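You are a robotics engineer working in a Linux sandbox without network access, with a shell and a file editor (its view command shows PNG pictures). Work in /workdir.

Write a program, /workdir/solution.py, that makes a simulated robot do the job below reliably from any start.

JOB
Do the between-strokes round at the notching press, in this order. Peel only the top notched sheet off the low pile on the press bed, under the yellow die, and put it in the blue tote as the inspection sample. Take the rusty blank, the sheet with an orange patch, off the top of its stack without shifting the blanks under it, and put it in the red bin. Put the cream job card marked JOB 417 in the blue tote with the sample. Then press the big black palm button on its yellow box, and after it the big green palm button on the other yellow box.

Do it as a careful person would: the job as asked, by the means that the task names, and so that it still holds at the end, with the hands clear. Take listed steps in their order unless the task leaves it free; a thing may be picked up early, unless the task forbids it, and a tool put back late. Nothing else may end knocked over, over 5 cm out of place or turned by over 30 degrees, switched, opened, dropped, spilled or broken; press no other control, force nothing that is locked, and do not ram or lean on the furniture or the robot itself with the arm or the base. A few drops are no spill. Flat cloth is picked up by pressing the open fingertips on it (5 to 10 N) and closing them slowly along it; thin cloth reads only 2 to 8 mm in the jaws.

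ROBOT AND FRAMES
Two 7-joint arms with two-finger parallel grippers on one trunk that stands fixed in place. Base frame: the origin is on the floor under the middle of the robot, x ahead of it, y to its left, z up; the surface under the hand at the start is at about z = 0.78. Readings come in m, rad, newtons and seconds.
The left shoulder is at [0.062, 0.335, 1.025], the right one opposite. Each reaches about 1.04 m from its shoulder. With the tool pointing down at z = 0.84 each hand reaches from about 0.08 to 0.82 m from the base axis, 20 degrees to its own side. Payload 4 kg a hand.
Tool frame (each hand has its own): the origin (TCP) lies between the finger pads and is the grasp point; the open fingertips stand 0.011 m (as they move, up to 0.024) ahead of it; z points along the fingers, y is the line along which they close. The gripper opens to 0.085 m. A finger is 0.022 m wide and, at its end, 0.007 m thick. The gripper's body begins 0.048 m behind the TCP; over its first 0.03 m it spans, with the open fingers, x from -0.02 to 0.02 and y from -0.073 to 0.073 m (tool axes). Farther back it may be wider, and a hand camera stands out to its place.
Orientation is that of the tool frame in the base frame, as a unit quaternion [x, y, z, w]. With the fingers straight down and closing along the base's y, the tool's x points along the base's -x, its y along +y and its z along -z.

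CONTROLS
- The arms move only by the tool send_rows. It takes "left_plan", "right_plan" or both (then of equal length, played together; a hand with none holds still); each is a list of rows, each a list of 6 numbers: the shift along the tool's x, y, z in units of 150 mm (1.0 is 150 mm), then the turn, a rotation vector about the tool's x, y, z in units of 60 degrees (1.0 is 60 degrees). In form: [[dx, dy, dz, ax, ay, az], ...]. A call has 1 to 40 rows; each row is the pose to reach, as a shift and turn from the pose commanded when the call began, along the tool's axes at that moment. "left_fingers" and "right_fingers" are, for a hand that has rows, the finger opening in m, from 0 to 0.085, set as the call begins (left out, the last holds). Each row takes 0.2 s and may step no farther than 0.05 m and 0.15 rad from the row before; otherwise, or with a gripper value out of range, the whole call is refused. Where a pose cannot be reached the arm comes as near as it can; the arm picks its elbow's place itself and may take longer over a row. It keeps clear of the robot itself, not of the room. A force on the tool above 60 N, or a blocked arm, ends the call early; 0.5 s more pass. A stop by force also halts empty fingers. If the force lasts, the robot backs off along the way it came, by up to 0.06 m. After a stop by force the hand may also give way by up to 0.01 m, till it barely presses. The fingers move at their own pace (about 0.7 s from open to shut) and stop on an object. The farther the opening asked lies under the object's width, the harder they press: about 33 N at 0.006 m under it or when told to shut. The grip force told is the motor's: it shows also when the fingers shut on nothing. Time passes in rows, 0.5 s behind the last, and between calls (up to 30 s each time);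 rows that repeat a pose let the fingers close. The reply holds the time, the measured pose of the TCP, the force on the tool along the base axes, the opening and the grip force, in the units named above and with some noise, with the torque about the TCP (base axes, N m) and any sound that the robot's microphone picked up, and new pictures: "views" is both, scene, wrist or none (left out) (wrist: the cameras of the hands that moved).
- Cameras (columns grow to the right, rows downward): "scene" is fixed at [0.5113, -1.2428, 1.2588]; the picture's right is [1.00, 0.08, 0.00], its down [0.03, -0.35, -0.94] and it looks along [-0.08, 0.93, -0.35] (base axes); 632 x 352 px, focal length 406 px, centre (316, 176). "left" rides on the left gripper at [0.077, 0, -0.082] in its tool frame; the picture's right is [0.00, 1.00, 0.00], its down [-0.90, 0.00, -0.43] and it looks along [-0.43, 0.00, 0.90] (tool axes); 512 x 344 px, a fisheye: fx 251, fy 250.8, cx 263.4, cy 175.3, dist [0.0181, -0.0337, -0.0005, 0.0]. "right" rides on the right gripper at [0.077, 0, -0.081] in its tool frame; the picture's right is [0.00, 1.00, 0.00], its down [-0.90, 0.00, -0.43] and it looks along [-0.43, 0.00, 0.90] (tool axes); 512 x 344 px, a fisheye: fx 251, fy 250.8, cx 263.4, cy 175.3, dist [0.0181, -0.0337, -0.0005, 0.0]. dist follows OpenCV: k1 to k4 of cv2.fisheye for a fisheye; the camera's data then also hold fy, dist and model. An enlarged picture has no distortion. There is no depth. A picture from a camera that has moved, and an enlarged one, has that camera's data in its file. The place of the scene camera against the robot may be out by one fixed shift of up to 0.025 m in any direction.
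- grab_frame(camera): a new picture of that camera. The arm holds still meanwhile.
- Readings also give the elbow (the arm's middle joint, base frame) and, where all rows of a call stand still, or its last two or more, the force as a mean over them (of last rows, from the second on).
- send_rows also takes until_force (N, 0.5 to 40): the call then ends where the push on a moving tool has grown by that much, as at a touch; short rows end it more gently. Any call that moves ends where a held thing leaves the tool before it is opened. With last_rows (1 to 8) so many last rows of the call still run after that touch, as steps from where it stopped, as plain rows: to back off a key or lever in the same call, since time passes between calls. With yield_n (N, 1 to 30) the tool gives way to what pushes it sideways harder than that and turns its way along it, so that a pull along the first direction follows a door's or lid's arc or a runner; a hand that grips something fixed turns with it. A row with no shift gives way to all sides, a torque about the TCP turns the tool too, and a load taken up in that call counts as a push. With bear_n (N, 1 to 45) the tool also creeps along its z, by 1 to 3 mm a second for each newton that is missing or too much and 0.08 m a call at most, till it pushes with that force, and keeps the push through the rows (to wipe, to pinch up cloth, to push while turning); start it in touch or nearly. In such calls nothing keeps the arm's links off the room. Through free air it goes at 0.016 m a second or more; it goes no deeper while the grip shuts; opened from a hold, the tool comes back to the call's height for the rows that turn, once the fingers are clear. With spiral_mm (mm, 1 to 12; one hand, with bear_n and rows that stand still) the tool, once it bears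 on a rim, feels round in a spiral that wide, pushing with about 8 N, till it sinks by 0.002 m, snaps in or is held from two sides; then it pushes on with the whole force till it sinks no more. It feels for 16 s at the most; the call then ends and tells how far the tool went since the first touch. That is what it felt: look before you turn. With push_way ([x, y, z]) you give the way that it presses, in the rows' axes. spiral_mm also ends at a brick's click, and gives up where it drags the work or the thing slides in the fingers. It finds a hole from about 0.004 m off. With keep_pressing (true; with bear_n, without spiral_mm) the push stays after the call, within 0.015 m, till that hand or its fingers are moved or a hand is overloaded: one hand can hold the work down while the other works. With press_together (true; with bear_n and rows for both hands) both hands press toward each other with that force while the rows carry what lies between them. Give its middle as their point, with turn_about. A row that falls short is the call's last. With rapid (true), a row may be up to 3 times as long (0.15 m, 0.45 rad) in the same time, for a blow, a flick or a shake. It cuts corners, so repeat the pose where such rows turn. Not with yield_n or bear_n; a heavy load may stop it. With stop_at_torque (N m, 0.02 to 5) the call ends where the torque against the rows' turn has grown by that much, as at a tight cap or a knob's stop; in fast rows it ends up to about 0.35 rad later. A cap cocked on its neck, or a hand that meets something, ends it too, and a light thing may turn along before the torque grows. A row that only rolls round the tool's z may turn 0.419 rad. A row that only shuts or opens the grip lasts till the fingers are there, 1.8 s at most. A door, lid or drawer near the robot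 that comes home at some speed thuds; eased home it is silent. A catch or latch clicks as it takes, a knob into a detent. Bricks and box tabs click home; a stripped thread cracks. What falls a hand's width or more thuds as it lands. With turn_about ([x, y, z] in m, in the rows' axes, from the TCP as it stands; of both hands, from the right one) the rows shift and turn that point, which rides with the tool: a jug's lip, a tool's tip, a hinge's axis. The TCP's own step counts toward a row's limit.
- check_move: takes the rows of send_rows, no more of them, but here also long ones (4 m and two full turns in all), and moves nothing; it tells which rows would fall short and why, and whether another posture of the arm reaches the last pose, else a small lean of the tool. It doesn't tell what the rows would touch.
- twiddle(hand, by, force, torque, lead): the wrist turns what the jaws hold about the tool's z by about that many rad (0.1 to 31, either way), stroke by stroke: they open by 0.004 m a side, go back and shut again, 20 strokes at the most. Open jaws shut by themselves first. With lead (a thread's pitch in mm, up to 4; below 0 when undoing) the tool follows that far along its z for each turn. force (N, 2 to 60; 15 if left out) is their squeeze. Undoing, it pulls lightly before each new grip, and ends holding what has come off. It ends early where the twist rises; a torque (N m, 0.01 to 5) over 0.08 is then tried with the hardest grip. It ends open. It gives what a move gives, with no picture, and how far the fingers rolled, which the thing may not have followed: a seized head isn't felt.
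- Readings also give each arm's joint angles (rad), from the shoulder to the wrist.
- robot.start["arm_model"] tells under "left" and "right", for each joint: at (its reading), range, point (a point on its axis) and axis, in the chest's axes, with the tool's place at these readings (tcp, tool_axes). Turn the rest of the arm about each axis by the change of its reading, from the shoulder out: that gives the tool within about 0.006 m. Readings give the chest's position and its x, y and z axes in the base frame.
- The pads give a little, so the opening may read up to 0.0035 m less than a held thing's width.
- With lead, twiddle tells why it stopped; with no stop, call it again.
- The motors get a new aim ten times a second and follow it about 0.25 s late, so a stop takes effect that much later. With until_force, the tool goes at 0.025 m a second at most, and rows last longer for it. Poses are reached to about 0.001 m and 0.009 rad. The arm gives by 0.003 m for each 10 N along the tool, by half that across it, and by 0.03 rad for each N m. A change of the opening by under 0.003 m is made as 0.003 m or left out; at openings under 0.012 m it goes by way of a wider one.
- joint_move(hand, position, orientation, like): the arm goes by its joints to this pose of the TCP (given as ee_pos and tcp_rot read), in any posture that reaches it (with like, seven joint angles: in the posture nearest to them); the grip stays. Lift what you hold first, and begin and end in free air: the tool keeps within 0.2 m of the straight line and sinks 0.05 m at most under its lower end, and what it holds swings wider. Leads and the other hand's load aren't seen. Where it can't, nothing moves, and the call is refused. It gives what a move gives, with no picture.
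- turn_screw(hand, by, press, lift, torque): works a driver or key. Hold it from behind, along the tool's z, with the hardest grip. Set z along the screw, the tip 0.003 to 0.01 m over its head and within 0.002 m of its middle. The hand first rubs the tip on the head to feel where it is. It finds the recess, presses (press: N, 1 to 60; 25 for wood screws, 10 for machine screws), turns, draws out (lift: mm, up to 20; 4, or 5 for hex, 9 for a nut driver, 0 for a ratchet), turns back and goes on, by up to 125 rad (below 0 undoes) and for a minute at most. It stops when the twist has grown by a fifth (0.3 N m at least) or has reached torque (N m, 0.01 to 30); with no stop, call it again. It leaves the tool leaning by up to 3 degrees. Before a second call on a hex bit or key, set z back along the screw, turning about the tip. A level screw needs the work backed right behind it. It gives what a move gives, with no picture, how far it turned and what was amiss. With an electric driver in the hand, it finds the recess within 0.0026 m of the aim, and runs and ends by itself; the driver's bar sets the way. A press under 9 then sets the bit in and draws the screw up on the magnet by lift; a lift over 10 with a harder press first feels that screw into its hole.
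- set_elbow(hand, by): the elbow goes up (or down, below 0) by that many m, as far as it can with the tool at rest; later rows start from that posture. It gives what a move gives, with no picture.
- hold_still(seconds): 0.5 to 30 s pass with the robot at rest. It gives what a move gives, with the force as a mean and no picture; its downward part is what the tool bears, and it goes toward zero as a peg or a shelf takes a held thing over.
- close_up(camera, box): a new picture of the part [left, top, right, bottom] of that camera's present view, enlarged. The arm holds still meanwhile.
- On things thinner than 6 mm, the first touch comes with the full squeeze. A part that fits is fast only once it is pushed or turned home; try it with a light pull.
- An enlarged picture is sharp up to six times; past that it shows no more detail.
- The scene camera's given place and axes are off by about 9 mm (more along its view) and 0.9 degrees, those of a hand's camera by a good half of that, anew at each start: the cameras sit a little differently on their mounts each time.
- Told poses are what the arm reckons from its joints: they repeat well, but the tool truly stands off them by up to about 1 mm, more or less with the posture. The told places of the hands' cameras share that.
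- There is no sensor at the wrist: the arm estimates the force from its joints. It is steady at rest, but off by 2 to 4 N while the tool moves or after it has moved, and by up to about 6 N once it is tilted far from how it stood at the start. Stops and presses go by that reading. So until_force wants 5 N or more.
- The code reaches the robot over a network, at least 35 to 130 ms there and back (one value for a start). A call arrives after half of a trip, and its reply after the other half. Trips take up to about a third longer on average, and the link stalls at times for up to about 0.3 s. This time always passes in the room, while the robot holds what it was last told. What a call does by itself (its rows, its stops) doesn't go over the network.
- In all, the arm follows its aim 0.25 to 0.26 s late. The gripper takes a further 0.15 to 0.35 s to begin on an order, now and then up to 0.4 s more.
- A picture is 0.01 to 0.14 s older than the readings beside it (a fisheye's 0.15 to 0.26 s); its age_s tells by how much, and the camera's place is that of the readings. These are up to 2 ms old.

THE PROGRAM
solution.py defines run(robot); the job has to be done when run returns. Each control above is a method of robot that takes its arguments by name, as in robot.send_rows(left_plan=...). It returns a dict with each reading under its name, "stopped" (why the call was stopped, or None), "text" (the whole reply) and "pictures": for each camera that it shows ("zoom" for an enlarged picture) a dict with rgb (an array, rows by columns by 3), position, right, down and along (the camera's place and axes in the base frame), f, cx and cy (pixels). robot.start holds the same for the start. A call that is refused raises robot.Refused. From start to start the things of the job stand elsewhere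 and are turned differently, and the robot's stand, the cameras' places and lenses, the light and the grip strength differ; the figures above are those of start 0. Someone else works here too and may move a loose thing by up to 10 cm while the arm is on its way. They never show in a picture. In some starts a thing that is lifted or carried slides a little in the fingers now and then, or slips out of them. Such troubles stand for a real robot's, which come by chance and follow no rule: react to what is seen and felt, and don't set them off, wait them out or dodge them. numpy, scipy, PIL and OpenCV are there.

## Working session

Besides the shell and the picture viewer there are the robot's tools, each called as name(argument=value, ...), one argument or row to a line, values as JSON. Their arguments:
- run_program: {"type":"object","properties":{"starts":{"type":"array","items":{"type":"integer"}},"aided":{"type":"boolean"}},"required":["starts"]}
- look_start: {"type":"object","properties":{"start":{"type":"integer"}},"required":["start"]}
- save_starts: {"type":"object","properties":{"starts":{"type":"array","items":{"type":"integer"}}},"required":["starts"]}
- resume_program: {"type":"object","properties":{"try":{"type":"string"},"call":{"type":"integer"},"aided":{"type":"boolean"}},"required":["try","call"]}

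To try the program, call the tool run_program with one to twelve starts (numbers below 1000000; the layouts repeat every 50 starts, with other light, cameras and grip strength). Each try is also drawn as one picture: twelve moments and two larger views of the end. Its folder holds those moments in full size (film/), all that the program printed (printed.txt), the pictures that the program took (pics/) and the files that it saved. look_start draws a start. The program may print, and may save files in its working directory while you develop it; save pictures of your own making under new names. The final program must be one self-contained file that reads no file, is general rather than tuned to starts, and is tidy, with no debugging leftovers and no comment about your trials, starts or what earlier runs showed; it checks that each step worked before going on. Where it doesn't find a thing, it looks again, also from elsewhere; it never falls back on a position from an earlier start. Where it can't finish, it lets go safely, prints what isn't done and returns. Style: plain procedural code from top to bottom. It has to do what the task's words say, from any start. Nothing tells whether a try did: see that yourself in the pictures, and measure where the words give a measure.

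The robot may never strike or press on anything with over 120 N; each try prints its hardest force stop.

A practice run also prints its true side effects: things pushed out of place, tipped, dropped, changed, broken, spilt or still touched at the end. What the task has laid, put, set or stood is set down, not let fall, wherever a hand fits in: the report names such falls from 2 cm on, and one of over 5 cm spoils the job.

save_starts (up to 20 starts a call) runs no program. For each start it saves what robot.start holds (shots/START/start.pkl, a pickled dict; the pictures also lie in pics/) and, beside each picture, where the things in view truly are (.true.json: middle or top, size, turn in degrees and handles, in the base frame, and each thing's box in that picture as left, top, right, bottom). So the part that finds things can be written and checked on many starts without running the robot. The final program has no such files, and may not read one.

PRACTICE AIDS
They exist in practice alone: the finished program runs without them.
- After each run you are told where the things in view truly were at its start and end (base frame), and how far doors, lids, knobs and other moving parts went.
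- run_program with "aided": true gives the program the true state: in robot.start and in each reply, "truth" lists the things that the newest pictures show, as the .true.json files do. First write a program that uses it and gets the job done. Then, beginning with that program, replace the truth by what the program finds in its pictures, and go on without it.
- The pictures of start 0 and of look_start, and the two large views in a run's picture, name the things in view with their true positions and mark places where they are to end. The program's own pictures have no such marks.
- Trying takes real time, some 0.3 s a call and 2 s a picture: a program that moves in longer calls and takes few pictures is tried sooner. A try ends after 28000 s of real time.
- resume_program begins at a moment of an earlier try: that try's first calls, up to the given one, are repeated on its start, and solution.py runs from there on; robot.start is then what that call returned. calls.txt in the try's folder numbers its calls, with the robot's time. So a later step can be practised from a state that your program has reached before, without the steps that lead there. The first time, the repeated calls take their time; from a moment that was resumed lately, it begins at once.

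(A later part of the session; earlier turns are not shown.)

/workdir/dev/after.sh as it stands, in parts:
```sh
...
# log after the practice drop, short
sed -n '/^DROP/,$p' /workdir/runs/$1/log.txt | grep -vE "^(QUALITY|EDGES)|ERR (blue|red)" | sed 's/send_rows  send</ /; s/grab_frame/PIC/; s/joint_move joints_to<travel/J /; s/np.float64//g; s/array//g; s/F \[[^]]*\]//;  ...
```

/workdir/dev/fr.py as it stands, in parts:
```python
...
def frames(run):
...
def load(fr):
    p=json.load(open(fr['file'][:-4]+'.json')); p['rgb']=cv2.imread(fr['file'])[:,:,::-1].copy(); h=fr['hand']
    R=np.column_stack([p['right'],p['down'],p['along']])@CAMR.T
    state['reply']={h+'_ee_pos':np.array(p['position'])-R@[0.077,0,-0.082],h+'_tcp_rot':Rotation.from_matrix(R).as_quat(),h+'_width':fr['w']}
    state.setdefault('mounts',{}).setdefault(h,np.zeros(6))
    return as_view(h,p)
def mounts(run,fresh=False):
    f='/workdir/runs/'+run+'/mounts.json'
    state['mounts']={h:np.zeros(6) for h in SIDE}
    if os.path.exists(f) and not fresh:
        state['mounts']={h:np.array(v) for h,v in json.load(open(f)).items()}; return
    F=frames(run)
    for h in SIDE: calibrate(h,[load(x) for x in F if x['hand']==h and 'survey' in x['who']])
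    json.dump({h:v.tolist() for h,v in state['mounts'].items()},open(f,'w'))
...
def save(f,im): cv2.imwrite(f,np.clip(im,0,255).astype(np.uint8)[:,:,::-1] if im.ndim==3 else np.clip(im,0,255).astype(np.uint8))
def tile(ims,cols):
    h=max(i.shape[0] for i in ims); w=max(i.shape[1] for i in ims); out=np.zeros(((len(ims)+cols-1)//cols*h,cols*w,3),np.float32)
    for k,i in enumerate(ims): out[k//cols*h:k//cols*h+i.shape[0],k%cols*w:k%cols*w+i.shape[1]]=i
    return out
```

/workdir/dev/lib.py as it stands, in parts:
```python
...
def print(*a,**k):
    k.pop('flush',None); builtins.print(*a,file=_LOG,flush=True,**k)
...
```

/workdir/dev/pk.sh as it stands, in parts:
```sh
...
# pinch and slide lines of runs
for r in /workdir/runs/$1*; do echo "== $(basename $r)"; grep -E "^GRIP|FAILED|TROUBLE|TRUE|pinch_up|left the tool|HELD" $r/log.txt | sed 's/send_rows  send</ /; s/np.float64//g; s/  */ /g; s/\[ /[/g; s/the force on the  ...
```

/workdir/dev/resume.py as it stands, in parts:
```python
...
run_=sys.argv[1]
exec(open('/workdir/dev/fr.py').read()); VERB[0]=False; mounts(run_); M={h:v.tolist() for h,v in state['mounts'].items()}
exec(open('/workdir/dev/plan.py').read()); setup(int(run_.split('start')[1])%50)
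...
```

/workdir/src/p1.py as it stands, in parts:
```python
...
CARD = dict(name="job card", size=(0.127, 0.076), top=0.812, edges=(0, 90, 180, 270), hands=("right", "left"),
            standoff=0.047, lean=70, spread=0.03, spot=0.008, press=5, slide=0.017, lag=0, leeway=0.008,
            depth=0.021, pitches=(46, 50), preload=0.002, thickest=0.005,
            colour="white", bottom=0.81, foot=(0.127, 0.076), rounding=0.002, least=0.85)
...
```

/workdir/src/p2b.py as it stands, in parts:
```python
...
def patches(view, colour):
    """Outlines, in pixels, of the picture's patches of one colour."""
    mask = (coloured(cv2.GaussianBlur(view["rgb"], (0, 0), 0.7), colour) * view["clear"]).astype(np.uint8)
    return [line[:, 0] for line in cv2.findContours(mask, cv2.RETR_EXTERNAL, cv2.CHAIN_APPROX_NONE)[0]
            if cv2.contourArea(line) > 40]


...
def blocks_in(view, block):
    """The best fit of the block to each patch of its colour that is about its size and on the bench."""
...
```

run_program(
  starts=[214,226,231,256,257,258,259,260,261,262],
  aided=true,
)

```text
start 214: the program ran to its end; ended at 496 s after 213 calls; force stops 0; side effects: none; picture: runs/059_start214/film.png
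truly, at the start (base frame, m): notched sheet middle [0.819, -0.203, 0.787], turned -77.0 degrees; dispatch tote middle [0.312, -0.53, 0.84], turned 85.0 degrees; rusty blank middle [0.702, 0.234, 0.88], turned -90.0 degrees; reject bin middle [0.308, 0.053, 0.843], turned 152.0 degrees; job card middle [0.3, -0.212, 0.811], turned -90.0 degrees; black palm button middle [0.535, -0.02, 0.849], slid to -0.0 (shut 0.0, open 0.006); green palm button middle [0.535, -0.4, 0.849], slid to -0.0 (shut 0.0, open 0.006); counter reset button middle [0.515, 0.155, 0.852], slid to -0.0 (shut 0.0, open 0.005); mode selector middle [0.53, 0.25, 0.854], turned to 0.0 degrees (shut 0.0, open 60.0); steel blank middle [0.702, 0.234, 0.879], turned -91.0 degrees; steel blank middle [0.702, 0.234, 0.879], turned -91.0 degrees; steel blank middle [0.702, 0.234, 0.878], turned -91.0 degrees; steel blank middle [0.703, 0.234, 0.877], turned -91.0 degrees; steel blank middle [0.702, 0.235, 0.876], turned -91.0 degrees; steel blank middle [0.701, 0.235, 0.875], turned -92.0 degrees; strapped blank bundle middle [0.703, 0.236, 0.859], turned -92.0 degrees
truly, at the end (base frame, m): notched sheet middle [0.333, -0.53, 0.784], turned -94.0 degrees; dispatch tote middle [0.312, -0.53, 0.84], turned 85.0 degrees; rusty blank middle [0.309, 0.053, 0.784], turned -118.0 degrees; reject bin middle [0.308, 0.053, 0.843], turned 152.0 degrees; job card middle [0.315, -0.485, 0.786], turned 170.0 degrees; black palm button middle [0.535, -0.02, 0.849], slid to -0.0 (shut 0.0, open 0.006); green palm button middle [0.535, -0.4, 0.849], slid to -0.0 (shut 0.0, open 0.006); big spanner middle [0.255, 0.674, 0.785], turned -88.0 degrees; shank nut middle [0.939, -0.249, 1.039], turned to 0.0 degrees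 (shut 0.0, open 360.0); sanding block middle [0.308, -0.212, 0.795], turned -90.0 degrees
truly, parts that move: black palm button slides from 0 (shut) to 6 (open) mm: -0 at the start, -0 to 6 on the way, -0 at the end; green palm button slides from 0 (shut) to 6 (open) mm: -0 at the start, -0 to 6 on the way, -0 at the end; counter reset button slides from 0 (shut) to 5 (open) mm: -0 at the start, -0 to -0 on the way, -0 at the end; mode selector turns from 0 (shut) to 60 (open) degrees: 0 at the start, 0 to 0 on the way, 0 at the end; stop button slides from 0 (shut) to 5 (open) mm: -0 at the start, -0 to -0 on the way, -0 at the end; start button slides from 0 (shut) to 5 (open) mm: -0 at the start, -0 to -0 on the way, -0 at the end; emergency stop knob slides from 0 (shut) to 8 (open) mm: 0 at the start, 0 to 0 on the way, 0 at the end; mains isolator turns from 0 (shut) to 90 (open) degrees: 90 at the start, 90 to 90 on the way, 90 at the end
The round is done.

start 226: the program ran to its end; ended at 399 s after 177 calls; force stops 0; side effects: none; picture: runs/059_start226/film.png
truly, at the start (base frame, m): notched sheet middle [0.819, -0.153, 0.787], turned -77.0 degrees; dispatch tote middle [0.368, -0.332, 0.84], turned 98.0 degrees; rusty blank middle [0.702, 0.284, 0.88], turned -90.0 degrees; reject bin middle [0.368, 0.278, 0.842], turned 7.0 degrees; job card middle [0.3, -0.011, 0.811], turned -90.0 degrees; black palm button middle [0.535, 0.03, 0.849], slid to -0.0 (shut 0.0, open 0.006); green palm button middle [0.535, -0.35, 0.849], slid to -0.0 (shut 0.0, open 0.006); counter reset button middle [0.515, 0.205, 0.852], slid to -0.0 (shut 0.0, open 0.005); mode selector middle [0.53, 0.3, 0.854], turned to 0.0 degrees (shut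 0.0, open 60.0); sanding block middle [0.3, -0.011, 0.795], turned -90.0 degrees
truly, at the end (base frame, m): notched sheet middle [0.354, -0.332, 0.784], turned 96.0 degrees; dispatch tote middle [0.368, -0.332, 0.84], turned 98.0 degrees; rusty blank middle [0.365, 0.279, 0.784], turned -82.0 degrees; reject bin middle [0.368, 0.278, 0.843], turned 7.0 degrees; job card middle [0.36, -0.283, 0.786], turned -173.0 degrees; black palm button middle [0.535, 0.03, 0.849], slid to -0.0 (shut 0.0, open 0.006); green palm button middle [0.535, -0.35, 0.849], slid to -0.0 (shut 0.0, open 0.006); big spanner middle [0.255, 0.724, 0.785], turned -88.0 degrees; marker pen middle [0.35, 0.7, 0.789], turned -82.0 degrees; shank nut middle [0.939, -0.199, 1.039], turned to 0.0 degrees (shut 0.0, open 360.0)
truly, parts that move: black palm button slides from 0 (shut) to 6 (open) mm: -0 at the start, -0 to 6 on the way, -0 at the end; green palm button slides from 0 (shut) to 6 (open) mm: -0 at the start, -0 to 6 on the way, -0 at the end; counter reset button slides from 0 (shut) to 5 (open) mm: -0 at the start, -0 to -0 on the way, -0 at the end; mode selector turns from 0 (shut) to 60 (open) degrees: 0 at the start, 0 to 0 on the way, 0 at the end; stop button slides from 0 (shut) to 5 (open) mm: -0 at the start, -0 to -0 on the way, -0 at the end; start button slides from 0 (shut) to 5 (open) mm: -0 at the start, -0 to -0 on the way, -0 at the end; emergency stop knob slides from 0 (shut) to 8 (open) mm: 0 at the start, 0 to 0 on the way, 0 at the end; mains isolator turns from 0 (shut) to 90 (open) degrees: 90 at the start, 90 to 90 on the way, 90 at the end
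The round is done.

start 231: the program ran to its end; ended at 426 s after 189 calls; force stops 0; side effects: none; picture: runs/059_start231/film.png
truly, at the start (base frame, m): notched sheet middle [0.819, -0.203, 0.787], turned -77.0 degrees; dispatch tote middle [0.372, -0.434, 0.84], turned 118.0 degrees; rusty blank middle [0.702, 0.234, 0.88], turned -90.0 degrees; reject bin middle [0.318, 0.215, 0.842], turned 96.0 degrees; job card middle [0.269, -0.14, 0.811], turned -90.0 degrees; black palm button middle [0.535, -0.02, 0.849], slid to -0.0 (shut 0.0, open 0.006); green palm button middle [0.535, -0.4, 0.849], slid to -0.0 (shut 0.0, open 0.006); counter reset button middle [0.515, 0.155, 0.852], slid to -0.0 (shut 0.0, open 0.005); mode selector middle [0.53, 0.25, 0.854], turned to 0.0 degrees (shut 0.0, open 60.0); sanding block middle [0.269, -0.14, 0.795], turned -90.0 degrees; stop button middle [0.52, 0.315, 0.852], slid to -0.0 (shut 0.0, open 0.005)
truly, at the end (base frame, m): notched sheet middle [0.386, -0.425, 0.784], turned -62.0 degrees; dispatch tote middle [0.372, -0.434, 0.84], turned 118.0 degrees; rusty blank middle [0.313, 0.216, 0.784], turned 5.0 degrees; reject bin middle [0.318, 0.216, 0.843], turned 95.0 degrees; job card middle [0.331, -0.454, 0.786], turned -62.0 degrees; black palm button middle [0.535, -0.02, 0.849], slid to -0.0 (shut 0.0, open 0.006); green palm button middle [0.535, -0.4, 0.849], slid to -0.0 (shut 0.0, open 0.006); big spanner middle [0.255, 0.674, 0.785], turned -88.0 degrees; marker pen middle [0.35, 0.65, 0.789], turned -82.0 degrees; shank nut middle [0.939, -0.249, 1.039], turned to 0.0 degrees (shut 0.0, open 360.0)
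truly, parts that move: black palm button slides from 0 (shut) to 6 (open) mm: -0 at the start, -0 to 6 on the way, -0 at the end; green palm button slides from 0 (shut) to 6 (open) mm: -0 at the start, -0 to 6 on the way, -0 at the end; counter reset button slides from 0 (shut) to 5 (open) mm: -0 at the start, -0 to -0 on the way, -0 at the end; mode selector turns from 0 (shut) to 60 (open) degrees: 0 at the start, 0 to 0 on the way, 0 at the end; stop button slides from 0 (shut) to 5 (open) mm: -0 at the start, -0 to -0 on the way, -0 at the end; start button slides from 0 (shut) to 5 (open) mm: -0 at the start, -0 to -0 on the way, -0 at the end; emergency stop knob slides from 0 (shut) to 8 (open) mm: 0 at the start, 0 to 0 on the way, 0 at the end; shank nut turns from 0 (shut) to 360 (open) degrees: 0 at the start, 0 to 0 on the way, 0 at the end
The round is done.

start 256: the program ran to its end; ended at 412 s after 188 calls; force stops 0; side effects: none; picture: runs/059_start256/film.png
truly, at the start (base frame, m): notched sheet middle [0.869, -0.003, 0.787], turned -77.0 degrees; dispatch tote middle [0.382, -0.451, 0.84], turned 90.0 degrees; rusty blank middle [0.752, 0.434, 0.88], turned -90.0 degrees; reject bin middle [0.436, 0.318, 0.843], turned -179.0 degrees; job card middle [0.35, -0.068, 0.811], turned -90.0 degrees; black palm button middle [0.585, 0.18, 0.849], slid to -0.0 (shut 0.0, open 0.006); green palm button middle [0.585, -0.2, 0.849], slid to -0.0 (shut 0.0, open 0.006); sanding block middle [0.35, -0.068, 0.795], turned -90.0 degrees; counter reset button middle [0.565, 0.355, 0.852], slid to -0.0 (shut 0.0, open 0.005)
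truly, at the end (base frame, m): notched sheet middle [0.399, -0.45, 0.784], turned -90.0 degrees; dispatch tote middle [0.382, -0.451, 0.84], turned 90.0 degrees; rusty blank middle [0.439, 0.318, 0.784], turned -89.0 degrees; reject bin middle [0.436, 0.318, 0.843], turned -179.0 degrees; job card middle [0.38, -0.392, 0.786], turned -90.0 degrees; black palm button middle [0.585, 0.18, 0.849], slid to -0.0 (shut 0.0, open 0.006); green palm button middle [0.585, -0.2, 0.849], slid to -0.0 (shut 0.0, open 0.006); sanding block middle [0.351, -0.077, 0.795], turned -88.0 degrees; big spanner middle [0.305, 0.874, 0.785], turned -88.0 degrees
truly, parts that move: black palm button slides from 0 (shut) to 6 (open) mm: -0 at the start, -0 to 6 on the way, -0 at the end; green palm button slides from 0 (shut) to 6 (open) mm: -0 at the start, -0 to 6 on the way, -0 at the end; counter reset button slides from 0 (shut) to 5 (open) mm: -0 at the start, -0 to -0 on the way, -0 at the end; mode selector turns from 0 (shut) to 60 (open) degrees: 0 at the start, 0 to 0 on the way, 0 at the end; stop button slides from 0 (shut) to 5 (open) mm: -0 at the start, -0 to -0 on the way, -0 at the end; start button slides from 0 (shut) to 5 (open) mm: -0 at the start, -0 to -0 on the way, -0 at the end; emergency stop knob slides from 0 (shut) to 8 (open) mm: 0 at the start, 0 to 0 on the way, 0 at the end; mains isolator turns from 0 (shut) to 90 (open) degrees: 90 at the start, 90 to 90 on the way, 90 at the end
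The round is done.

start 257: the program ran to its end; ended at 396 s after 179 calls; force stops 0; side effects: none; picture: runs/059_start257/film.png
truly, at the start (base frame, m): notched sheet middle [0.819, -0.103, 0.787], turned -77.0 degrees; dispatch tote middle [0.328, -0.309, 0.84], turned 105.0 degrees; rusty blank middle [0.702, 0.334, 0.88], turned -90.0 degrees; reject bin middle [0.373, 0.321, 0.842], turned 170.0 degrees; job card middle [0.3, 0.019, 0.811], turned -90.0 degrees; black palm button middle [0.535, 0.08, 0.849], slid to -0.0 (shut 0.0, open 0.006); green palm button middle [0.535, -0.3, 0.849], slid to -0.0 (shut 0.0, open 0.006); counter reset button middle [0.515, 0.255, 0.852], slid to -0.0 (shut 0.0, open 0.005); mode selector middle [0.53, 0.35, 0.854], turned to 0.0 degrees (shut 0.0, open 60.0); sanding block middle [0.3, 0.019, 0.795], turned -90.0 degrees; stop button middle [0.52, 0.415, 0.852], slid to -0.0 (shut 0.0, open 0.005); steel blank middle [0.702, 0.334, 0.879], turned -91.0 degrees; steel blank middle [0.702, 0.334, 0.879], turned -91.0 degrees; steel blank middle [0.702, 0.334, 0.878], turned -91.0 degrees; steel blank middle [0.701, 0.335, 0.875], turned -92.0 degrees; steel blank middle [0.702, 0.335, 0.876], turned -91.0 degrees
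truly, at the end (base frame, m): notched sheet middle [0.308, -0.314, 0.784], turned 105.0 degrees; dispatch tote middle [0.328, -0.309, 0.84], turned 105.0 degrees; rusty blank middle [0.384, 0.334, 0.784], turned -100.0 degrees; reject bin middle [0.375, 0.32, 0.843], turned 171.0 degrees; black palm button middle [0.535, 0.08, 0.849], slid to -0.0 (shut 0.0, open 0.006); green palm button middle [0.535, -0.3, 0.849], slid to -0.0 (shut 0.0, open 0.006); big spanner middle [0.255, 0.774, 0.785], turned -88.0 degrees; marker pen middle [0.35, 0.75, 0.789], turned -82.0 degrees; shank nut middle [0.939, -0.149, 1.039], turned to 0.0 degrees (shut 0.0, open 360.0); emergency stop knob middle [0.535, 0.53, 0.869], slid to 0.0 (shut 0.0, open 0.008)
truly, parts that move: black palm button slides from 0 (shut) to 6 (open) mm: -0 at the start, -0 to 6 on the way, -0 at the end; green palm button slides from 0 (shut) to 6 (open) mm: -0 at the start, -0 to 6 on the way, -0 at the end; counter reset button slides from 0 (shut) to 5 (open) mm: -0 at the start, -0 to -0 on the way, -0 at the end; mode selector turns from 0 (shut) to 60 (open) degrees: 0 at the start, 0 to 0 on the way, 0 at the end; stop button slides from 0 (shut) to 5 (open) mm: -0 at the start, -0 to -0 on the way, -0 at the end; emergency stop knob slides from 0 (shut) to 8 (open) mm: 0 at the start, 0 to 0 on the way, 0 at the end; start button slides from 0 (shut) to 5 (open) mm: -0 at the start, -0 to -0 on the way, -0 at the end; mains isolator turns from 0 (shut) to 90 (open) degrees: 90 at the start, 90 to 90 on the way, 90 at the end
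The round is done.

start 258: the program ran to its end; ended at 509 s after 225 calls; force stops 0; side effects: none; picture: runs/059_start258/film.png
truly, at the start (base frame, m): notched sheet middle [0.819, -0.153, 0.787], turned -77.0 degrees; dispatch tote middle [0.356, -0.516, 0.84], turned 82.0 degrees; rusty blank middle [0.702, 0.284, 0.88], turned -90.0 degrees; reject bin middle [0.314, -0.056, 0.842], turned -176.0 degrees; job card middle [0.3, -0.262, 0.811], turned -90.0 degrees; black palm button middle [0.535, 0.03, 0.849], slid to -0.0 (shut 0.0, open 0.006); green palm button middle [0.535, -0.35, 0.849], slid to -0.0 (shut 0.0, open 0.006); sanding block middle [0.3, -0.262, 0.795], turned -90.0 degrees; counter reset button middle [0.515, 0.205, 0.852], slid to -0.0 (shut 0.0, open 0.005)
truly, at the end (base frame, m): notched sheet middle [0.372, -0.519, 0.784], turned -97.0 degrees; dispatch tote middle [0.356, -0.516, 0.84], turned 82.0 degrees; rusty blank middle [0.316, -0.056, 0.784], turned -87.0 degrees; reject bin middle [0.314, -0.056, 0.843], turned -176.0 degrees; job card middle [0.363, -0.454, 0.786], turned 172.0 degrees; black palm button middle [0.535, 0.03, 0.849], slid to -0.0 (shut 0.0, open 0.006); green palm button middle [0.535, -0.35, 0.849], slid to -0.0 (shut 0.0, open 0.006); big spanner middle [0.255, 0.724, 0.785], turned -88.0 degrees; marker pen middle [0.35, 0.7, 0.789], turned -82.0 degrees; sanding block middle [0.309, -0.262, 0.795], turned -92.0 degrees; shank nut middle [0.939, -0.199, 1.039], turned to 0.0 degrees (shut 0.0, open 360.0)
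truly, parts that move: black palm button slides from 0 (shut) to 6 (open) mm: -0 at the start, -0 to 6 on the way, -0 at the end; green palm button slides from 0 (shut) to 6 (open) mm: -0 at the start, -0 to 6 on the way, -0 at the end; counter reset button slides from 0 (shut) to 5 (open) mm: -0 at the start, -0 to -0 on the way, -0 at the end; mode selector turns from 0 (shut) to 60 (open) degrees: 0 at the start, 0 to 0 on the way, 0 at the end; stop button slides from 0 (shut) to 5 (open) mm: -0 at the start, -0 to -0 on the way, -0 at the end; start button slides from 0 (shut) to 5 (open) mm: -0 at the start, -0 to -0 on the way, -0 at the end; emergency stop knob slides from 0 (shut) to 8 (open) mm: 0 at the start, 0 to 0 on the way, 0 at the end; mains isolator turns from 0 (shut) to 90 (open) degrees: 90 at the start, 90 to 90 on the way, 90 at the end
The round is done.

start 259: the program ran to its end; ended at 287 s after 126 calls; force stops 0; side effects: none; picture: runs/059_start259/film.png
truly, at the start (base frame, m): notched sheet middle [0.819, -0.203, 0.787], turned -77.0 degrees; dispatch tote middle [0.33, -0.559, 0.84], turned 73.0 degrees; rusty blank middle [0.702, 0.234, 0.88], turned -90.0 degrees; reject bin middle [0.303, 0.095, 0.843], turned -150.0 degrees; job card middle [0.3, -0.213, 0.811], turned -90.0 degrees; black palm button middle [0.535, -0.02, 0.849], slid to -0.0 (shut 0.0, open 0.006); green palm button middle [0.535, -0.4, 0.849], slid to -0.0 (shut 0.0, open 0.006); counter reset button middle [0.515, 0.155, 0.852], slid to -0.0 (shut 0.0, open 0.005); sanding block middle [0.3, -0.213, 0.795], turned -90.0 degrees; mode selector middle [0.53, 0.25, 0.854], turned to 0.0 degrees (shut 0.0, open 60.0); stop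 button middle [0.52, 0.315, 0.852], slid to -0.0 (shut 0.0, open 0.005)
truly, at the end (base frame, m): notched sheet middle [0.351, -0.563, 0.784], turned -106.0 degrees; dispatch tote middle [0.33, -0.559, 0.84], turned 73.0 degrees; rusty blank middle [0.303, 0.099, 0.784], turned -60.0 degrees; reject bin middle [0.303, 0.095, 0.843], turned -150.0 degrees; job card middle [0.3, -0.213, 0.811], turned -90.0 degrees; black palm button middle [0.535, -0.02, 0.849], slid to -0.0 (shut 0.0, open 0.006); green palm button middle [0.535, -0.4, 0.849], slid to -0.0 (shut 0.0, open 0.006); counter reset button middle [0.515, 0.155, 0.852], slid to -0.0 (shut 0.0, open 0.005); mode selector middle [0.53, 0.25, 0.854], turned to 0.0 degrees (shut 0.0, open 60.0); stop button middle [0.52, 0.315, 0.852], slid to -0.0 (shut 0.0, open 0.005); mains isolator middle [0.43, -0.88, 0.863], turned to 90.0 degrees (shut 0.0, open 90.0); start button middle [0.52, 0.365, 0.852], slid to -0.0 (shut 0.0, open 0.005); sanding block middle [0.3, -0.213, 0.795], turned -90.0 degrees
truly, parts that move: black palm button slides from 0 (shut) to 6 (open) mm: -0 at the start, -0 to -0 on the way, -0 at the end; green palm button slides from 0 (shut) to 6 (open) mm: -0 at the start, -0 to -0 on the way, -0 at the end; counter reset button slides from 0 (shut) to 5 (open) mm: -0 at the start, -0 to -0 on the way, -0 at the end; mode selector turns from 0 (shut) to 60 (open) degrees: 0 at the start, 0 to 0 on the way, 0 at the end; stop button slides from 0 (shut) to 5 (open) mm: -0 at the start, -0 to -0 on the way, -0 at the end; start button slides from 0 (shut) to 5 (open) mm: -0 at the start, -0 to -0 on the way, -0 at the end; emergency stop knob slides from 0 (shut) to 8 (open) mm: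 0 at the start, 0 to 0 on the way, 0 at the end; shank nut turns from 0 (shut) to 360 (open) degrees: 0 at the start, 0 to 0 on the way, 0 at the end
Stopped: the left hand did not arrive (stopped in row 1 (left hand): the held thing left the tool; the commanded pose is now the measured one). Not done: the rusty blank into the red bin; the job card into the blue tote; pressing the black palm button; pressing the green palm button.

start 260: the program ran to its end; ended at 503 s after 234 calls; force stops 0; side effects: none; picture: runs/059_start260/film.png
truly, at the start (base frame, m): notched sheet middle [0.819, -0.153, 0.787], turned -77.0 degrees; dispatch tote middle [0.398, -0.598, 0.84], turned 88.0 degrees; rusty blank middle [0.702, 0.284, 0.88], turned -90.0 degrees; reject bin middle [0.315, 0.138, 0.843], turned -84.0 degrees; job card middle [0.3, -0.234, 0.811], turned -90.0 degrees; black palm button middle [0.535, 0.03, 0.849], slid to -0.0 (shut 0.0, open 0.006); green palm button middle [0.535, -0.35, 0.849], slid to -0.0 (shut 0.0, open 0.006); counter reset button middle [0.515, 0.205, 0.852], slid to -0.0 (shut 0.0, open 0.005); mode selector middle [0.53, 0.3, 0.854], turned to 0.0 degrees (shut 0.0, open 60.0); sanding block middle [0.3, -0.234, 0.795], turned -90.0 degrees
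truly, at the end (base frame, m): notched sheet middle [0.418, -0.595, 0.784], turned -92.0 degrees; dispatch tote middle [0.398, -0.598, 0.84], turned 88.0 degrees; rusty blank middle [0.316, 0.141, 0.784], turned -174.0 degrees; reject bin middle [0.315, 0.138, 0.843], turned -84.0 degrees; job card middle [0.395, -0.668, 0.786], turned -92.0 degrees; black palm button middle [0.535, 0.03, 0.849], slid to -0.0 (shut 0.0, open 0.006); green palm button middle [0.535, -0.35, 0.849], slid to -0.0 (shut 0.0, open 0.006); big spanner middle [0.255, 0.724, 0.785], turned -88.0 degrees; marker pen middle [0.35, 0.7, 0.789], turned -82.0 degrees; sanding block middle [0.304, -0.205, 0.795], turned -96.0 degrees; shank nut middle [0.939, -0.199, 1.039], turned to 0.0 degrees (shut 0.0, open 360.0)
truly, parts that move: black palm button slides from 0 (shut) to 6 (open) mm: -0 at the start, -0 to 6 on the way, -0 at the end; green palm button slides from 0 (shut) to 6 (open) mm: -0 at the start, -0 to 6 on the way, -0 at the end; counter reset button slides from 0 (shut) to 5 (open) mm: -0 at the start, -0 to -0 on the way, -0 at the end; mode selector turns from 0 (shut) to 60 (open) degrees: 0 at the start, 0 to 0 on the way, 0 at the end; stop button slides from 0 (shut) to 5 (open) mm: -0 at the start, -0 to -0 on the way, -0 at the end; start button slides from 0 (shut) to 5 (open) mm: -0 at the start, -0 to -0 on the way, -0 at the end; emergency stop knob slides from 0 (shut) to 8 (open) mm: 0 at the start, 0 to 0 on the way, 0 at the end; mains isolator turns from 0 (shut) to 90 (open) degrees: 90 at the start, 90 to 90 on the way, 90 at the end
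The round is done.

start 261: the program ran to its end; ended at 412 s after 187 calls; force stops 0; side effects: none; picture: runs/059_start261/film.png
truly, at the start (base frame, m): notched sheet middle [0.819, -0.203, 0.787], turned -77.0 degrees; dispatch tote middle [0.362, -0.599, 0.84], turned -3.0 degrees; rusty blank middle [0.702, 0.234, 0.88], turned -90.0 degrees; reject bin middle [0.288, -0.057, 0.842], turned 15.0 degrees; job card middle [0.3, -0.309, 0.811], turned -90.0 degrees; black palm button middle [0.535, -0.02, 0.849], slid to -0.0 (shut 0.0, open 0.006); green palm button middle [0.535, -0.4, 0.849], slid to -0.0 (shut 0.0, open 0.006); counter reset button middle [0.515, 0.155, 0.852], slid to -0.0 (shut 0.0, open 0.005); sanding block middle [0.3, -0.309, 0.795], turned -90.0 degrees; mode selector middle [0.53, 0.25, 0.854], turned to 0.0 degrees (shut 0.0, open 60.0); steel blank middle [0.702, 0.234, 0.879], turned -91.0 degrees; steel blank middle [0.702, 0.234, 0.879], turned -91.0 degrees; steel blank middle [0.702, 0.234, 0.878], turned -91.0 degrees; steel blank middle [0.701, 0.235, 0.875], turned -92.0 degrees; stop button middle [0.52, 0.315, 0.852], slid to -0.0 (shut 0.0, open 0.005); steel blank middle [0.702, 0.235, 0.876], turned -91.0 degrees
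truly, at the end (base frame, m): notched sheet middle [0.358, -0.62, 0.784], turned 177.0 degrees; dispatch tote middle [0.362, -0.599, 0.84], turned -3.0 degrees; rusty blank middle [0.289, -0.057, 0.784], turned -75.0 degrees; reject bin middle [0.288, -0.057, 0.843], turned 15.0 degrees; job card middle [0.363, -0.637, 0.786], turned -6.0 degrees; black palm button middle [0.535, -0.02, 0.849], slid to -0.0 (shut 0.0, open 0.006); green palm button middle [0.535, -0.4, 0.849], slid to -0.0 (shut 0.0, open 0.006); big spanner middle [0.255, 0.674, 0.785], turned -88.0 degrees; marker pen middle [0.35, 0.65, 0.789], turned -82.0 degrees; sanding block middle [0.309, -0.309, 0.795], turned -91.0 degrees; shank nut middle [0.939, -0.249, 1.039], turned to 0.0 degrees (shut 0.0, open 360.0)
truly, parts that move: black palm button slides from 0 (shut) to 6 (open) mm: -0 at the start, -0 to 6 on the way, -0 at the end; green palm button slides from 0 (shut) to 6 (open) mm: -0 at the start, -0 to 6 on the way, -0 at the end; counter reset button slides from 0 (shut) to 5 (open) mm: -0 at the start, -0 to -0 on the way, -0 at the end; mode selector turns from 0 (shut) to 60 (open) degrees: 0 at the start, 0 to 0 on the way, 0 at the end; stop button slides from 0 (shut) to 5 (open) mm: -0 at the start, -0 to -0 on the way, -0 at the end; start button slides from 0 (shut) to 5 (open) mm: -0 at the start, -0 to -0 on the way, -0 at the end; emergency stop knob slides from 0 (shut) to 8 (open) mm: 0 at the start, 0 to 0 on the way, 0 at the end; shank nut turns from 0 (shut) to 360 (open) degrees: 0 at the start, 0 to 0 on the way, 0 at the end
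The round is done.

start 262: the program ran to its end; ended at 416 s after 164 calls; force stops 0; side effects: none; picture: runs/059_start262/film.png
truly, at the start (base frame, m): notched sheet middle [0.819, -0.153, 0.787], turned -77.0 degrees; dispatch tote middle [0.389, -0.549, 0.84], turned -83.0 degrees; rusty blank middle [0.702, 0.284, 0.88], turned -90.0 degrees; reject bin middle [0.352, 0.023, 0.842], turned 141.0 degrees; job card middle [0.3, -0.195, 0.811], turned -90.0 degrees; black palm button middle [0.535, 0.03, 0.849], slid to -0.0 (shut 0.0, open 0.006); green palm button middle [0.535, -0.35, 0.849], slid to -0.0 (shut 0.0, open 0.006); counter reset button middle [0.515, 0.205, 0.852], slid to -0.0 (shut 0.0, open 0.005); sanding block middle [0.3, -0.195, 0.795], turned -90.0 degrees; mode selector middle [0.53, 0.3, 0.854], turned to 0.0 degrees (shut 0.0, open 60.0); steel blank middle [0.702, 0.284, 0.879], turned -91.0 degrees; steel blank middle [0.702, 0.284, 0.879], turned -91.0 degrees; stop button middle [0.52, 0.365, 0.852], slid to -0.0 (shut 0.0, open 0.005); steel blank middle [0.701, 0.285, 0.875], turned -92.0 degrees; steel blank middle [0.702, 0.285, 0.876], turned -91.0 degrees; strapped blank bundle middle [0.703, 0.286, 0.859], turned -92.0 degrees
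truly, at the end (base frame, m): notched sheet middle [0.405, -0.546, 0.784], turned -84.0 degrees; dispatch tote middle [0.389, -0.549, 0.84], turned -83.0 degrees; rusty blank middle [0.352, 0.024, 0.784], turned -130.0 degrees; reject bin middle [0.352, 0.023, 0.843], turned 141.0 degrees; job card middle [0.3, -0.195, 0.811], turned -90.0 degrees; black palm button middle [0.535, 0.03, 0.849], slid to -0.0 (shut 0.0, open 0.006); green palm button middle [0.535, -0.35, 0.849], slid to -0.0 (shut 0.0, open 0.006); emergency stop knob middle [0.535, 0.48, 0.869], slid to 0.0 (shut 0.0, open 0.008); start button middle [0.52, 0.415, 0.852], slid to -0.0 (shut 0.0, open 0.005); stop button middle [0.52, 0.365, 0.852], slid to -0.0 (shut 0.0, open 0.005); mains isolator middle [0.43, -0.83, 0.863], turned to 90.0 degrees (shut 0.0, open 90.0); mode selector middle [0.53, 0.3, 0.854], turned to 0.0 degrees (shut 0.0, open 60.0); counter reset button middle [0.515, 0.205, 0.852], slid to -0.0 (shut 0.0, open 0.005)
truly, parts that move: black palm button slides from 0 (shut) to 6 (open) mm: -0 at the start, -0 to -0 on the way, -0 at the end; green palm button slides from 0 (shut) to 6 (open) mm: -0 at the start, -0 to -0 on the way, -0 at the end; counter reset button slides from 0 (shut) to 5 (open) mm: -0 at the start, -0 to -0 on the way, -0 at the end; mode selector turns from 0 (shut) to 60 (open) degrees: 0 at the start, 0 to 0 on the way, 0 at the end; stop button slides from 0 (shut) to 5 (open) mm: -0 at the start, -0 to -0 on the way, -0 at the end; start button slides from 0 (shut) to 5 (open) mm: -0 at the start, -0 to -0 on the way, -0 at the end; emergency stop knob slides from 0 (shut) to 8 (open) mm: 0 at the start, 0 to 0 on the way, 0 at the end; mains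 isolator turns from 0 (shut) to 90 (open) degrees: 90 at the start, 90 to 90 on the way, 90 at the end
Stopped: the job card was not found. Not done: the job card into the blue tote; pressing the black palm button; pressing the green palm button.
```

```bash
cd /workdir; echo == 259; tail -22 runs/059_start259/log.txt | sed 's/send_rows  send</ /; s/  */ /g' | cut -c1-150; echo == 262; sed -n '/IN BOX/,$p' runs/059_start262/log.txt | awk '/IN BOX/{n++} n>=2' | sed 's/send_rows  send</ /; s/  */ /g; s/F \[[^]]*\]//; s/np.float64//g' | cut -c1-130 | head -40; for s in 214 226 231 256 257 258 260 261; do echo "== $s"; grep -E "^(FAILED|FETCH|TROUBLE|CORK|IN BOX)|TRUE (job|sand|disp|reject)|left the tool" runs/059_start$s/log.txt | sed 's/np.float64//g; s/array//g; s/  */ /g; s/\(\.[0-9][0-9][0-9]\)[0-9]*/\1/g; s/TRUE job card/c/; s/TRUE sanding block/k/; s/send_rows send<//' | cut -c1-70 | tr '\n' ';' ; echo; done
```

```text
== 259
114 257.8 l move<pinch_up [0.5824 0.1972 0.9134] F [ 1.1 0.4 -1.2] w 0.0328 0.0 
115 259.7 l move<pinch_up [0.6163 0.1976 0.8866] F [ 0. 1.4 -0.5] w 0.0328 0.0 
116 261.8 l lower<touch [0.6163 0.1972 0.8798] F [0.5 0.7 1.6] w 0.0332 0.4 the force on the tool change
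117 263.1 l pinch_up<transfer [0.6175 0.1963 0.8781] F [-0.6 2.6 9.9] w 0.0352 4.8 
118 264.9 l pinch_up<transfer [0.6201 0.1956 0.8829] F [-0.3 1.9 12.7] w 0.0232 21.0 
119 269.0 l pinch_up<transfer [0.6396 0.1967 0.946 ] F [ 2.2 0. -1.7] w 0.0008 13.7 
 HELD rusty blank [-0.038 0. 0.048]
120 273.5 l move<rise [0.4504 0.1979 1.1304] F [ 2.5 -0.3 -1.9] w 0.0008 13.9 
 HELD rusty blank [-0.037 0. 0.051]
PUT 3 70 True [2.06, 2.26, 2.66, 2.86, 3.37, 3.57, 5.84, 5.88]
121 278.0 l joint_move joints_to<travel<hover [0.3274 0.0661 1.1696] F [ 0.2 0.4 -2.5] w 0.0008 14.0 [ 0.9 0.1 -0.1 1.3 0.2 1.7 0.1] 
 HELD rusty blank [-0.037 0.001 0.05 ]
123 279.1 l grab_frame look<hover<carry [0.3276 0.0663 1.1695] F [ 0.2 0.4 -2.6] w 0.0008 13.9 
 HELD rusty blank [-0.037 -0.001 0.05 ]
 TRUE rusty blank [0.317, 0.103, 1.12] -60.0 tilt 80
QUALITY red bin 0.702861468158964
 ERR red bin [-0.2 -0.1] 0.3
124 282.2 l move<set_down [0.3412 0.0735 0.9236] F [ 1.7 -1. -0.3] w 0.0 16.4 the held thing left the tool
TROUBLE the left hand did not arrive (stopped in row 9 (left hand): the held thing left the tool; the commanded pose is now the measured one)
125 283.0 l move<rise [0.3409 0.0739 0.9398] F [ 1. -1.4 -0.4] w 0.0 16.0 the held thing left the tool
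FAILED the left hand did not arrive (stopped in row 1 (left hand): the held thing left the tool; the commanded pose is now the measured one)
126 286.6 l move<rise [0.341 0.0726 1.13 ] F [ 1.1 0.1 -2.1] w 0.0 16.6 
== 262
IN BOX 1.112792792792793
GRIP ['right', (180.33786120599567), 46, -1, 0, 0.0] 3.0665753338295705
113 281.2 l joint_move joints_to<travel<use_only [0.2499 0.6603 1.1797]  w 0.016 0.0 [-0.6 0. 0.5 1.4 -0. 1.5 0. ] 
114 290.1 r joint_move joints_to<travel<approach [ 0.3851 -0.1949 1.1302]  w 0.016 0.0 [ 0. -0.1 -0.3 1.7 -0. 1.2 2.8] 
116 291.2 r grab_frame look<approach<transfer [ 0.3852 -0.1951 1.1302]  w 0.016 0.0 
QUALITY red bin 0.6258685375604955
 ERR red bin [-1.5 -0.3] -1.2
QUALITY job card 0.9017057073846684
 ERR job card [ 312.3 -441.8] -2.0
GRIP ['right', (268.0026578643437), 46, 1, 0, 0.0] 2.2752360540845515
117 309.2 r joint_move joints_to<travel<approach [ 0.5501 -0.5268 1.1304]  w 0.016 0.0 [-0.4 0.2 0. 1.4 -0. 1.1 -1.1] 
119 310.4 r grab_frame look<approach<transfer [ 0.5502 -0.5266 1.1304]  w 0.016 0.0 
120 313.5 r move<approach [ 0.6159 -0.525 0.921 ]  w 0.0301 0.1 
121 314.5 r move<approach [ 0.6162 -0.5269 0.9225]  w 0.0301 0.2 
123 315.6 r grab_frame look<approach<transfer [ 0.6159 -0.5268 0.9228]  w 0.0301 0.1 
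EDGES [0.703 0. 1.3654 4.8738]
124 319.0 r move<rise [ 0.5499 -0.5275 1.1302]  w 0.0301 0.1 
125 325.1 r joint_move joints_to<travel<look_from [ 0.55 -0.6372 1.1701]  w 0.0301 0.1 [-0.6 0.5 0.1 0.9 -0.2 1.5 0.7] 
127 326.2 r grab_frame look<look_from<search [ 0.55 -0.6372 1.1703]  w 0.0301 0.1 
128 331.2 r joint_move joints_to<travel<look_from [ 0.4698 -0.2198 1.17 ]  w 0.0301 0.1 [ 0.4 -0.1 -0. 1.6 0.2 1.1 -0.4] 
130 332.3 r grab_frame look<look_from<search [ 0.47 -0.2201 1.1698]  w 0.0301 0.0 
131 337.2 r joint_move joints_to<travel<look_from [ 0.4396 -0.5203 1.1698]  w 0.0301 0.1 [-0.4 0.1 0.2 1.4 -0.2 1.4 0.6] 
133 338.3 r grab_frame look<look_from<search [ 0.4397 -0.5199 1.17 ]  w 0.0301 0.0 
134 344.9 r joint_move joints_to<travel<look_from [ 0.36 -0.0601 1.1702]  w 0.0301 0.1 [ 0.5 0. -0.6 1.6 0.4 1.3 -1.1] 
136 346.1 r grab_frame look<look_from<search [ 0.3603 -0.0603 1.17 ]  w 0.0301 0.0 
137 349.9 r joint_move joints_to<travel<look_from [ 0.4205 -0.3008 1.1402]  w 0.0301 0.0 [ 0.2 0.1 -0. 1.4 0.2 1.6 -1.8] 
139 351.1 r grab_frame look<look_from<search [ 0.4204 -0.3004 1.1404]  w 0.0301 0.1 
140 362.8 r joint_move joints_to<travel<look_from [ 0.42 -0.4196 1.1396]  w 0.0301 0.1 [-0.4 0.2 -0.1 1.4 -0.2 1.6 1.8] 
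142 363.9 r grab_frame look<look_from<search [ 0.42 -0.4198 1.1397]  w 0.0301 0.1 
143 369.0 r joint_move joints_to<travel<look_from [ 0.3398 -0.4003 1.1999]  w 0.0301 0.1 [-0.8 -0.4 -0.2 1.8 -0.4 1.4 0.7] 
145 370.1 r grab_frame look<look_from<search [ 0.3399 -0.4002 1.1999]  w 0.0301 0.1 
146 374.3 r joint_move joints_to<travel<use_only [ 0.2499 -0.6604 1.1798]  w 0.0301 0.0 [-1.1 0. -0. 1.4 0. 1.5 0. ] 
147 377.7 l joint_move joints_to<travel<look_from [0.4699 0.2199 1.1698]  w 0.016 0.1 [ 0.3 -0.1 -0. 1.6 0.2 1.1 -0.4] 
149 378.8 l grab_frame look<look_from<search [0.47 0.22 1.1698]  w 0.016 0.1 
150 383.5 l joint_move joints_to<travel<look_from [0.4399 0.5199 1.1703]  w 0.016 0.0 [-0.5 0.1 0.1 1.4 -0.2 1.4 0.6] 
152 384.7 l grab_frame look<look_from<search [0.4399 0.5199 1.1703]  w 0.016 0.0 
153 391.1 l joint_move joints_to<travel<look_from [0.3595 0.0599 1.1698]  w 0.016 0.0 [ 0.5 0. -0.6 1.6 0.4 1.3 -1.1] 
155 392.2 l grab_frame look<look_from<search [0.3596 0.0602 1.17 ]  w 0.016 0.2 
156 396.2 l joint_move joints_to<travel<look_from [0.4199 0.3001 1.1396]  w 0.016 0.1 [ 0.2 0.1 -0.1 1.4 0.2 1.6 -1.8] 
158 397.4 l grab_frame look<look_from<search [0.4199 0.2997 1.1398]  w 0.016 0.2 
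== 214
IN BOX 0.974;IN BOX 1.096; c [0.315, -0.212, 0.811] -90.0 tilt 0;CORK 0.436 [ 0.000 0.000 -0.002 ] 0.628; c [0.313, -0.484, 1.131] 176.0 tilt 80; c [0.315, -0.485, 0.786] 170.0 tilt 0;IN BOX 1.066; k [0.308, -0.212, 0.795] -90.0 tilt 0;
== 226
IN BOX 0.915;IN BOX 1.022; c [0.315, -0.011, 0.811] -90.0 tilt 0;CORK 0.367 [ 0.000 0.000 -0.002 ] 0.750; c [0.362, -0.284, 1.126] -172.0 tilt 80; c [0.36, -0.283, 0.786] -173.0 tilt 0;IN BOX 0.569; k [0.317, -0.011, 0.795] -89.0 tilt 0;
== 231
IN BOX 0.998;IN BOX 0.999; c [0.284, -0.14, 0.811] -90.0 tilt 0;CORK 0.510 [ 0.000 0.000 -0.002 ] 0.045;134 319.6 r move<rise [ 0.321 -0.140 1.106] F [ 1. 0.7 -1.7] w 0.0 31.;TROUBLE the right hand did not arrive (stopped in row 13 (right hand):; c [0.264, -0.135, 0.811] -91.0 tilt 180; k [0.277, -0.14, 0.795] -90.0 tilt 0;CORK 0.304 [ 0.007 -0.000 -0.002 ] -0.364; c [0.293, -0.14, 0.811] -90.0 tilt 180;CORK 0.412 [ 0. 0. -0.002] 0.183; c [0.343, -0.453, 1.128] -63.0 tilt 100; c [0.331, -0.454, 0.786] -62.0 tilt 179;IN BOX 0.855; k [0.281, -0.141, 0.795] -92.0 tilt 0;
== 256
IN BOX 0.873;IN BOX 1.007; c [0.351, -0.084, 0.811] -90.0 tilt 0; c [0.381, -0.382, 1.105] -91.0 tilt 80; c [0.38, -0.392, 0.786] -90.0 tilt 0;IN BOX 0.511; k [0.351, -0.077, 0.795] -88.0 tilt 0;
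== 257
IN BOX 0.966;115 273.2 l joint_move joints_to<travel<hover [0.373 0.281 1.170] F [-;TROUBLE the left arm was stopped on its way (stopped (left hand): the ;IN BOX 1.059; c [0.316, 0.018, 0.811] -90.0 tilt 0;CORK 0.440 [ 0.001 -0.000 -0.002 ] 1.736; c [0.318, -0.266, 1.129] -165.0 tilt 80; c [0.31, -0.246, 0.786] -166.0 tilt 0;IN BOX 0.620; k [0.309, 0.019, 0.795] -91.0 tilt 0;
== 258
IN BOX 0.940;IN BOX 1.123; c [0.316, -0.262, 0.811] -89.0 tilt 0;CORK 0.454 [-0.000 -0. -0.002 ] -0.449; c [0.362, -0.471, 1.131] 172.0 tilt 80; k [0.309, -0.262, 0.795] -92.0 tilt 0; c [0.363, -0.454, 0.786] 172.0 tilt 0;IN BOX 0.987;
== 260
IN BOX 0.954;IN BOX 1.032; c [0.301, -0.218, 0.811] -90.0 tilt 0; c [0.395, -0.667, 1.103] -94.0 tilt 79; c [0.395, -0.668, 0.786] -92.0 tilt 0;IN BOX 0.840; k [0.304, -0.205, 0.795] -96.0 tilt 0;
== 261
IN BOX 0.927;IN BOX 1.023; c [0.316, -0.309, 0.811] -90.0 tilt 0;CORK 0.439 [ 0.000 0.000 -0.002 ] -0.405; c [0.361, -0.632, 1.131] -4.0 tilt 80; c [0.363, -0.637, 0.786] -6.0 tilt 0;IN BOX 0.981; k [0.309, -0.309, 0.795] -91.0 tilt 0;
```

```bash
cd /workdir; cat > /tmp/v.py <<'E'
exec(open('/workdir/dev/fr.py').read())
ims=[]
r='059_start262'
mounts(r); F=frames(r); k=[i for i,f in enumerate(F) if 'approach' in f['who']][-3]
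for fr in F[k:k+1]+F[k+3:k+8]:
    v=load(fr); print(r,fr['file'][-13:],fr['who'],v['at'],[(round(float(q),2),a.round(3)) for q,a,g in blocks_in(v,CARD)])
    im=v['rgb']*(0.6+0.4*v['clear'][...,None]); im=np.ascontiguousarray(im)
    cv2.drawContours(im,[l[:,None] for l in patches(v,'white')],-1,(255,0,255),1)
    ims.append(im)
save('/tmp/v.png',tile(ims,3))
E
python /tmp/v.py
```

```text
    MOUNT left [-2.985 -4.25   8.994] [-0.091 -0.121  0.356] 1364 1927
    MOUNT right [-0.05   0.973 -5.554] [-0.299 -0.151 -0.173] 1056 1921
059_start262 /189_left.png ['look', 'look_from', 'search', 'approach'] [0.417 0.363 1.224] []
```

View /tmp/v.png

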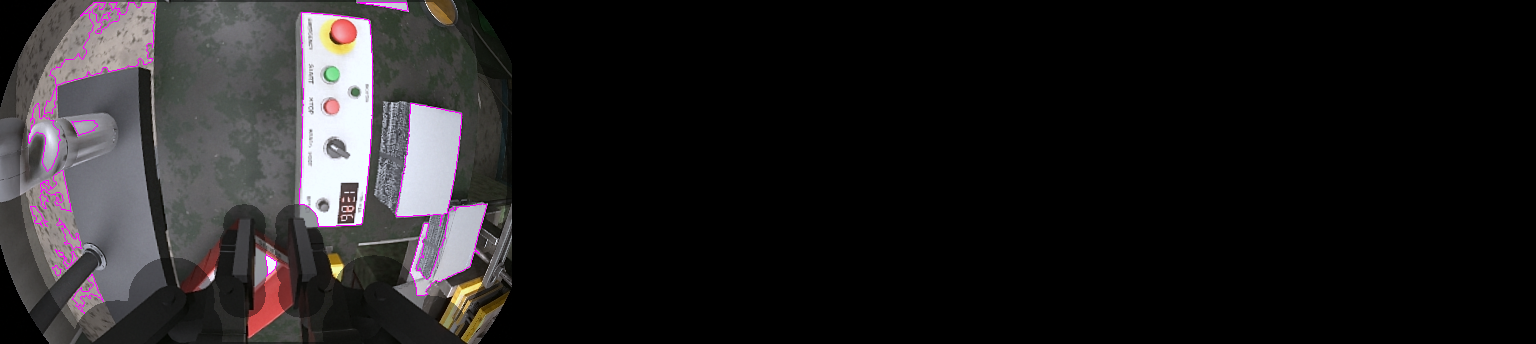

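```bash
cd /workdir; sed -i "s/k=\[i for i,f in enumerate(F) if 'approach' in f\['who'\]\]\[-3\]/k=[i for i,f in enumerate(F) if 'seen_in' in f['who']][-1]+1/" /tmp/v.py; python /tmp/v.py; grep -h "QUALITY job" runs/05[1-9]*/log.txt | awk '{printf "%.2f ",$4}'
```

```text
059_start262 142_right.png ['look', 'approach', 'transfer'] [ 0.288 -0.202  1.194] [(0.51, array([ 0.638, -0.62 ,  0.812])), (0.9, array([ 0.612, -0.637,  0.812])), (0.28, array([ 0.551, -0.445,  0.812])), (0.51, array([ 0.412, -0.538,  0.812])), (0.03, array([0.364, 0.026, 0.812])), (0.51, array([ 0.301, -0.196,  0.812]))]
059_start262 155_right.png ['look', 'look_from', 'search', 'approach'] [ 0.598 -0.638  1.277] [(0.71, array([ 0.297, -0.196,  0.812])), (0.26, array([ 0.383, -0.507,  0.812])), (0.25, array([ 0.418, -0.576,  0.812])), (0.19, array([ 0.404, -0.841,  0.812])), (0.19, array([ 0.657, -0.397,  0.812])), (0.61, array([ 0.679, -0.601,  0.812]))]
059_start262 158_right.png ['look', 'look_from', 'search', 'approach'] [ 0.5   -0.22   1.283] [(0.3, array([ 0.323, -0.217,  0.812])), (0.34, array([0.356, 0.04 , 0.812])), (0.57, array([ 0.423, -0.548,  0.812])), (0.32, array([ 0.581, -0.636,  0.812])), (0.39, array([ 0.656, -0.662,  0.812])), (0.28, array([ 0.582, -0.474,  0.812]))]
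059_start262 161_right.png ['look', 'look_from', 'search', 'approach'] [ 0.489 -0.519  1.277] [(0.2, array([ 0.189, -0.479,  0.812])), (0.75, array([ 0.299, -0.195,  0.812])), (0.2, array([ 0.43 , -0.564,  0.812])), (0.51, array([ 0.652, -0.568,  0.812]))]
059_start262 165_right.png ['look', 'look_from', 'search', 'approach'] [ 0.39  -0.061  1.284] [(0.13, array([0.176, 0.377, 0.812])), (0.36, array([ 0.277, -0.217,  0.812])), (0.25, array([ 0.407, -0.548,  0.812])), (0.33, array([0.384, 0.05 , 0.812])), (0.45, array([ 0.539, -0.609,  0.812])), (0.4, array([ 0.649, -0.628,  0.812])), (0.48, array([ 0.567, -0.448,  0.812]))]
059_start262 168_right.png ['look', 'look_from', 'search', 'approach'] [ 0.421 -0.363  1.24 ] [(0.74, array([ 0.3  , -0.195,  0.812])), (0.43, array([ 0.161, -0.509,  0.812])), (0.29, array([ 0.4  , -0.513,  0.812])), (0.32, array([ 0.619, -0.509,  0.812]))]
1.00 0.99 0.93 0.99 0.97 1.00 0.87 0.98 0.97 0.97 0.99 0.99 1.00 0.91 0.99 0.99 0.98 0.99 0.99 0.99 0.99 0.99 0.98 1.00 0.98 0.99 0.99 0.98 0.98 0.99 1.00 0.99 0.97 0.89 0.98 0.98 0.98 0.97 0.96 0.98 0.98 0.99 0.99 0.96 0.99 0.96 0.91 0.83 0.99 1.00 1.10 1.09 1.00 0.96 0.95 0.92 0.91 0.97 0.99 0.99 0.99 1.08 1.13 1.35 1.11 0.98 0.96 0.97 0.98 1.44 1.03 0.97 1.03 1.18 1.21 1.07 1.00 0.97 1.30 1.34 1.20 0.99 0.93 0.99 0.97 1.50 1.18 1.14 1.00 0.87 0.98 0.99 0.98 0.98 0.95 0.99 1.00 0.98 0.99 0.99 0.99 1.00 0.99 0.90 
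```

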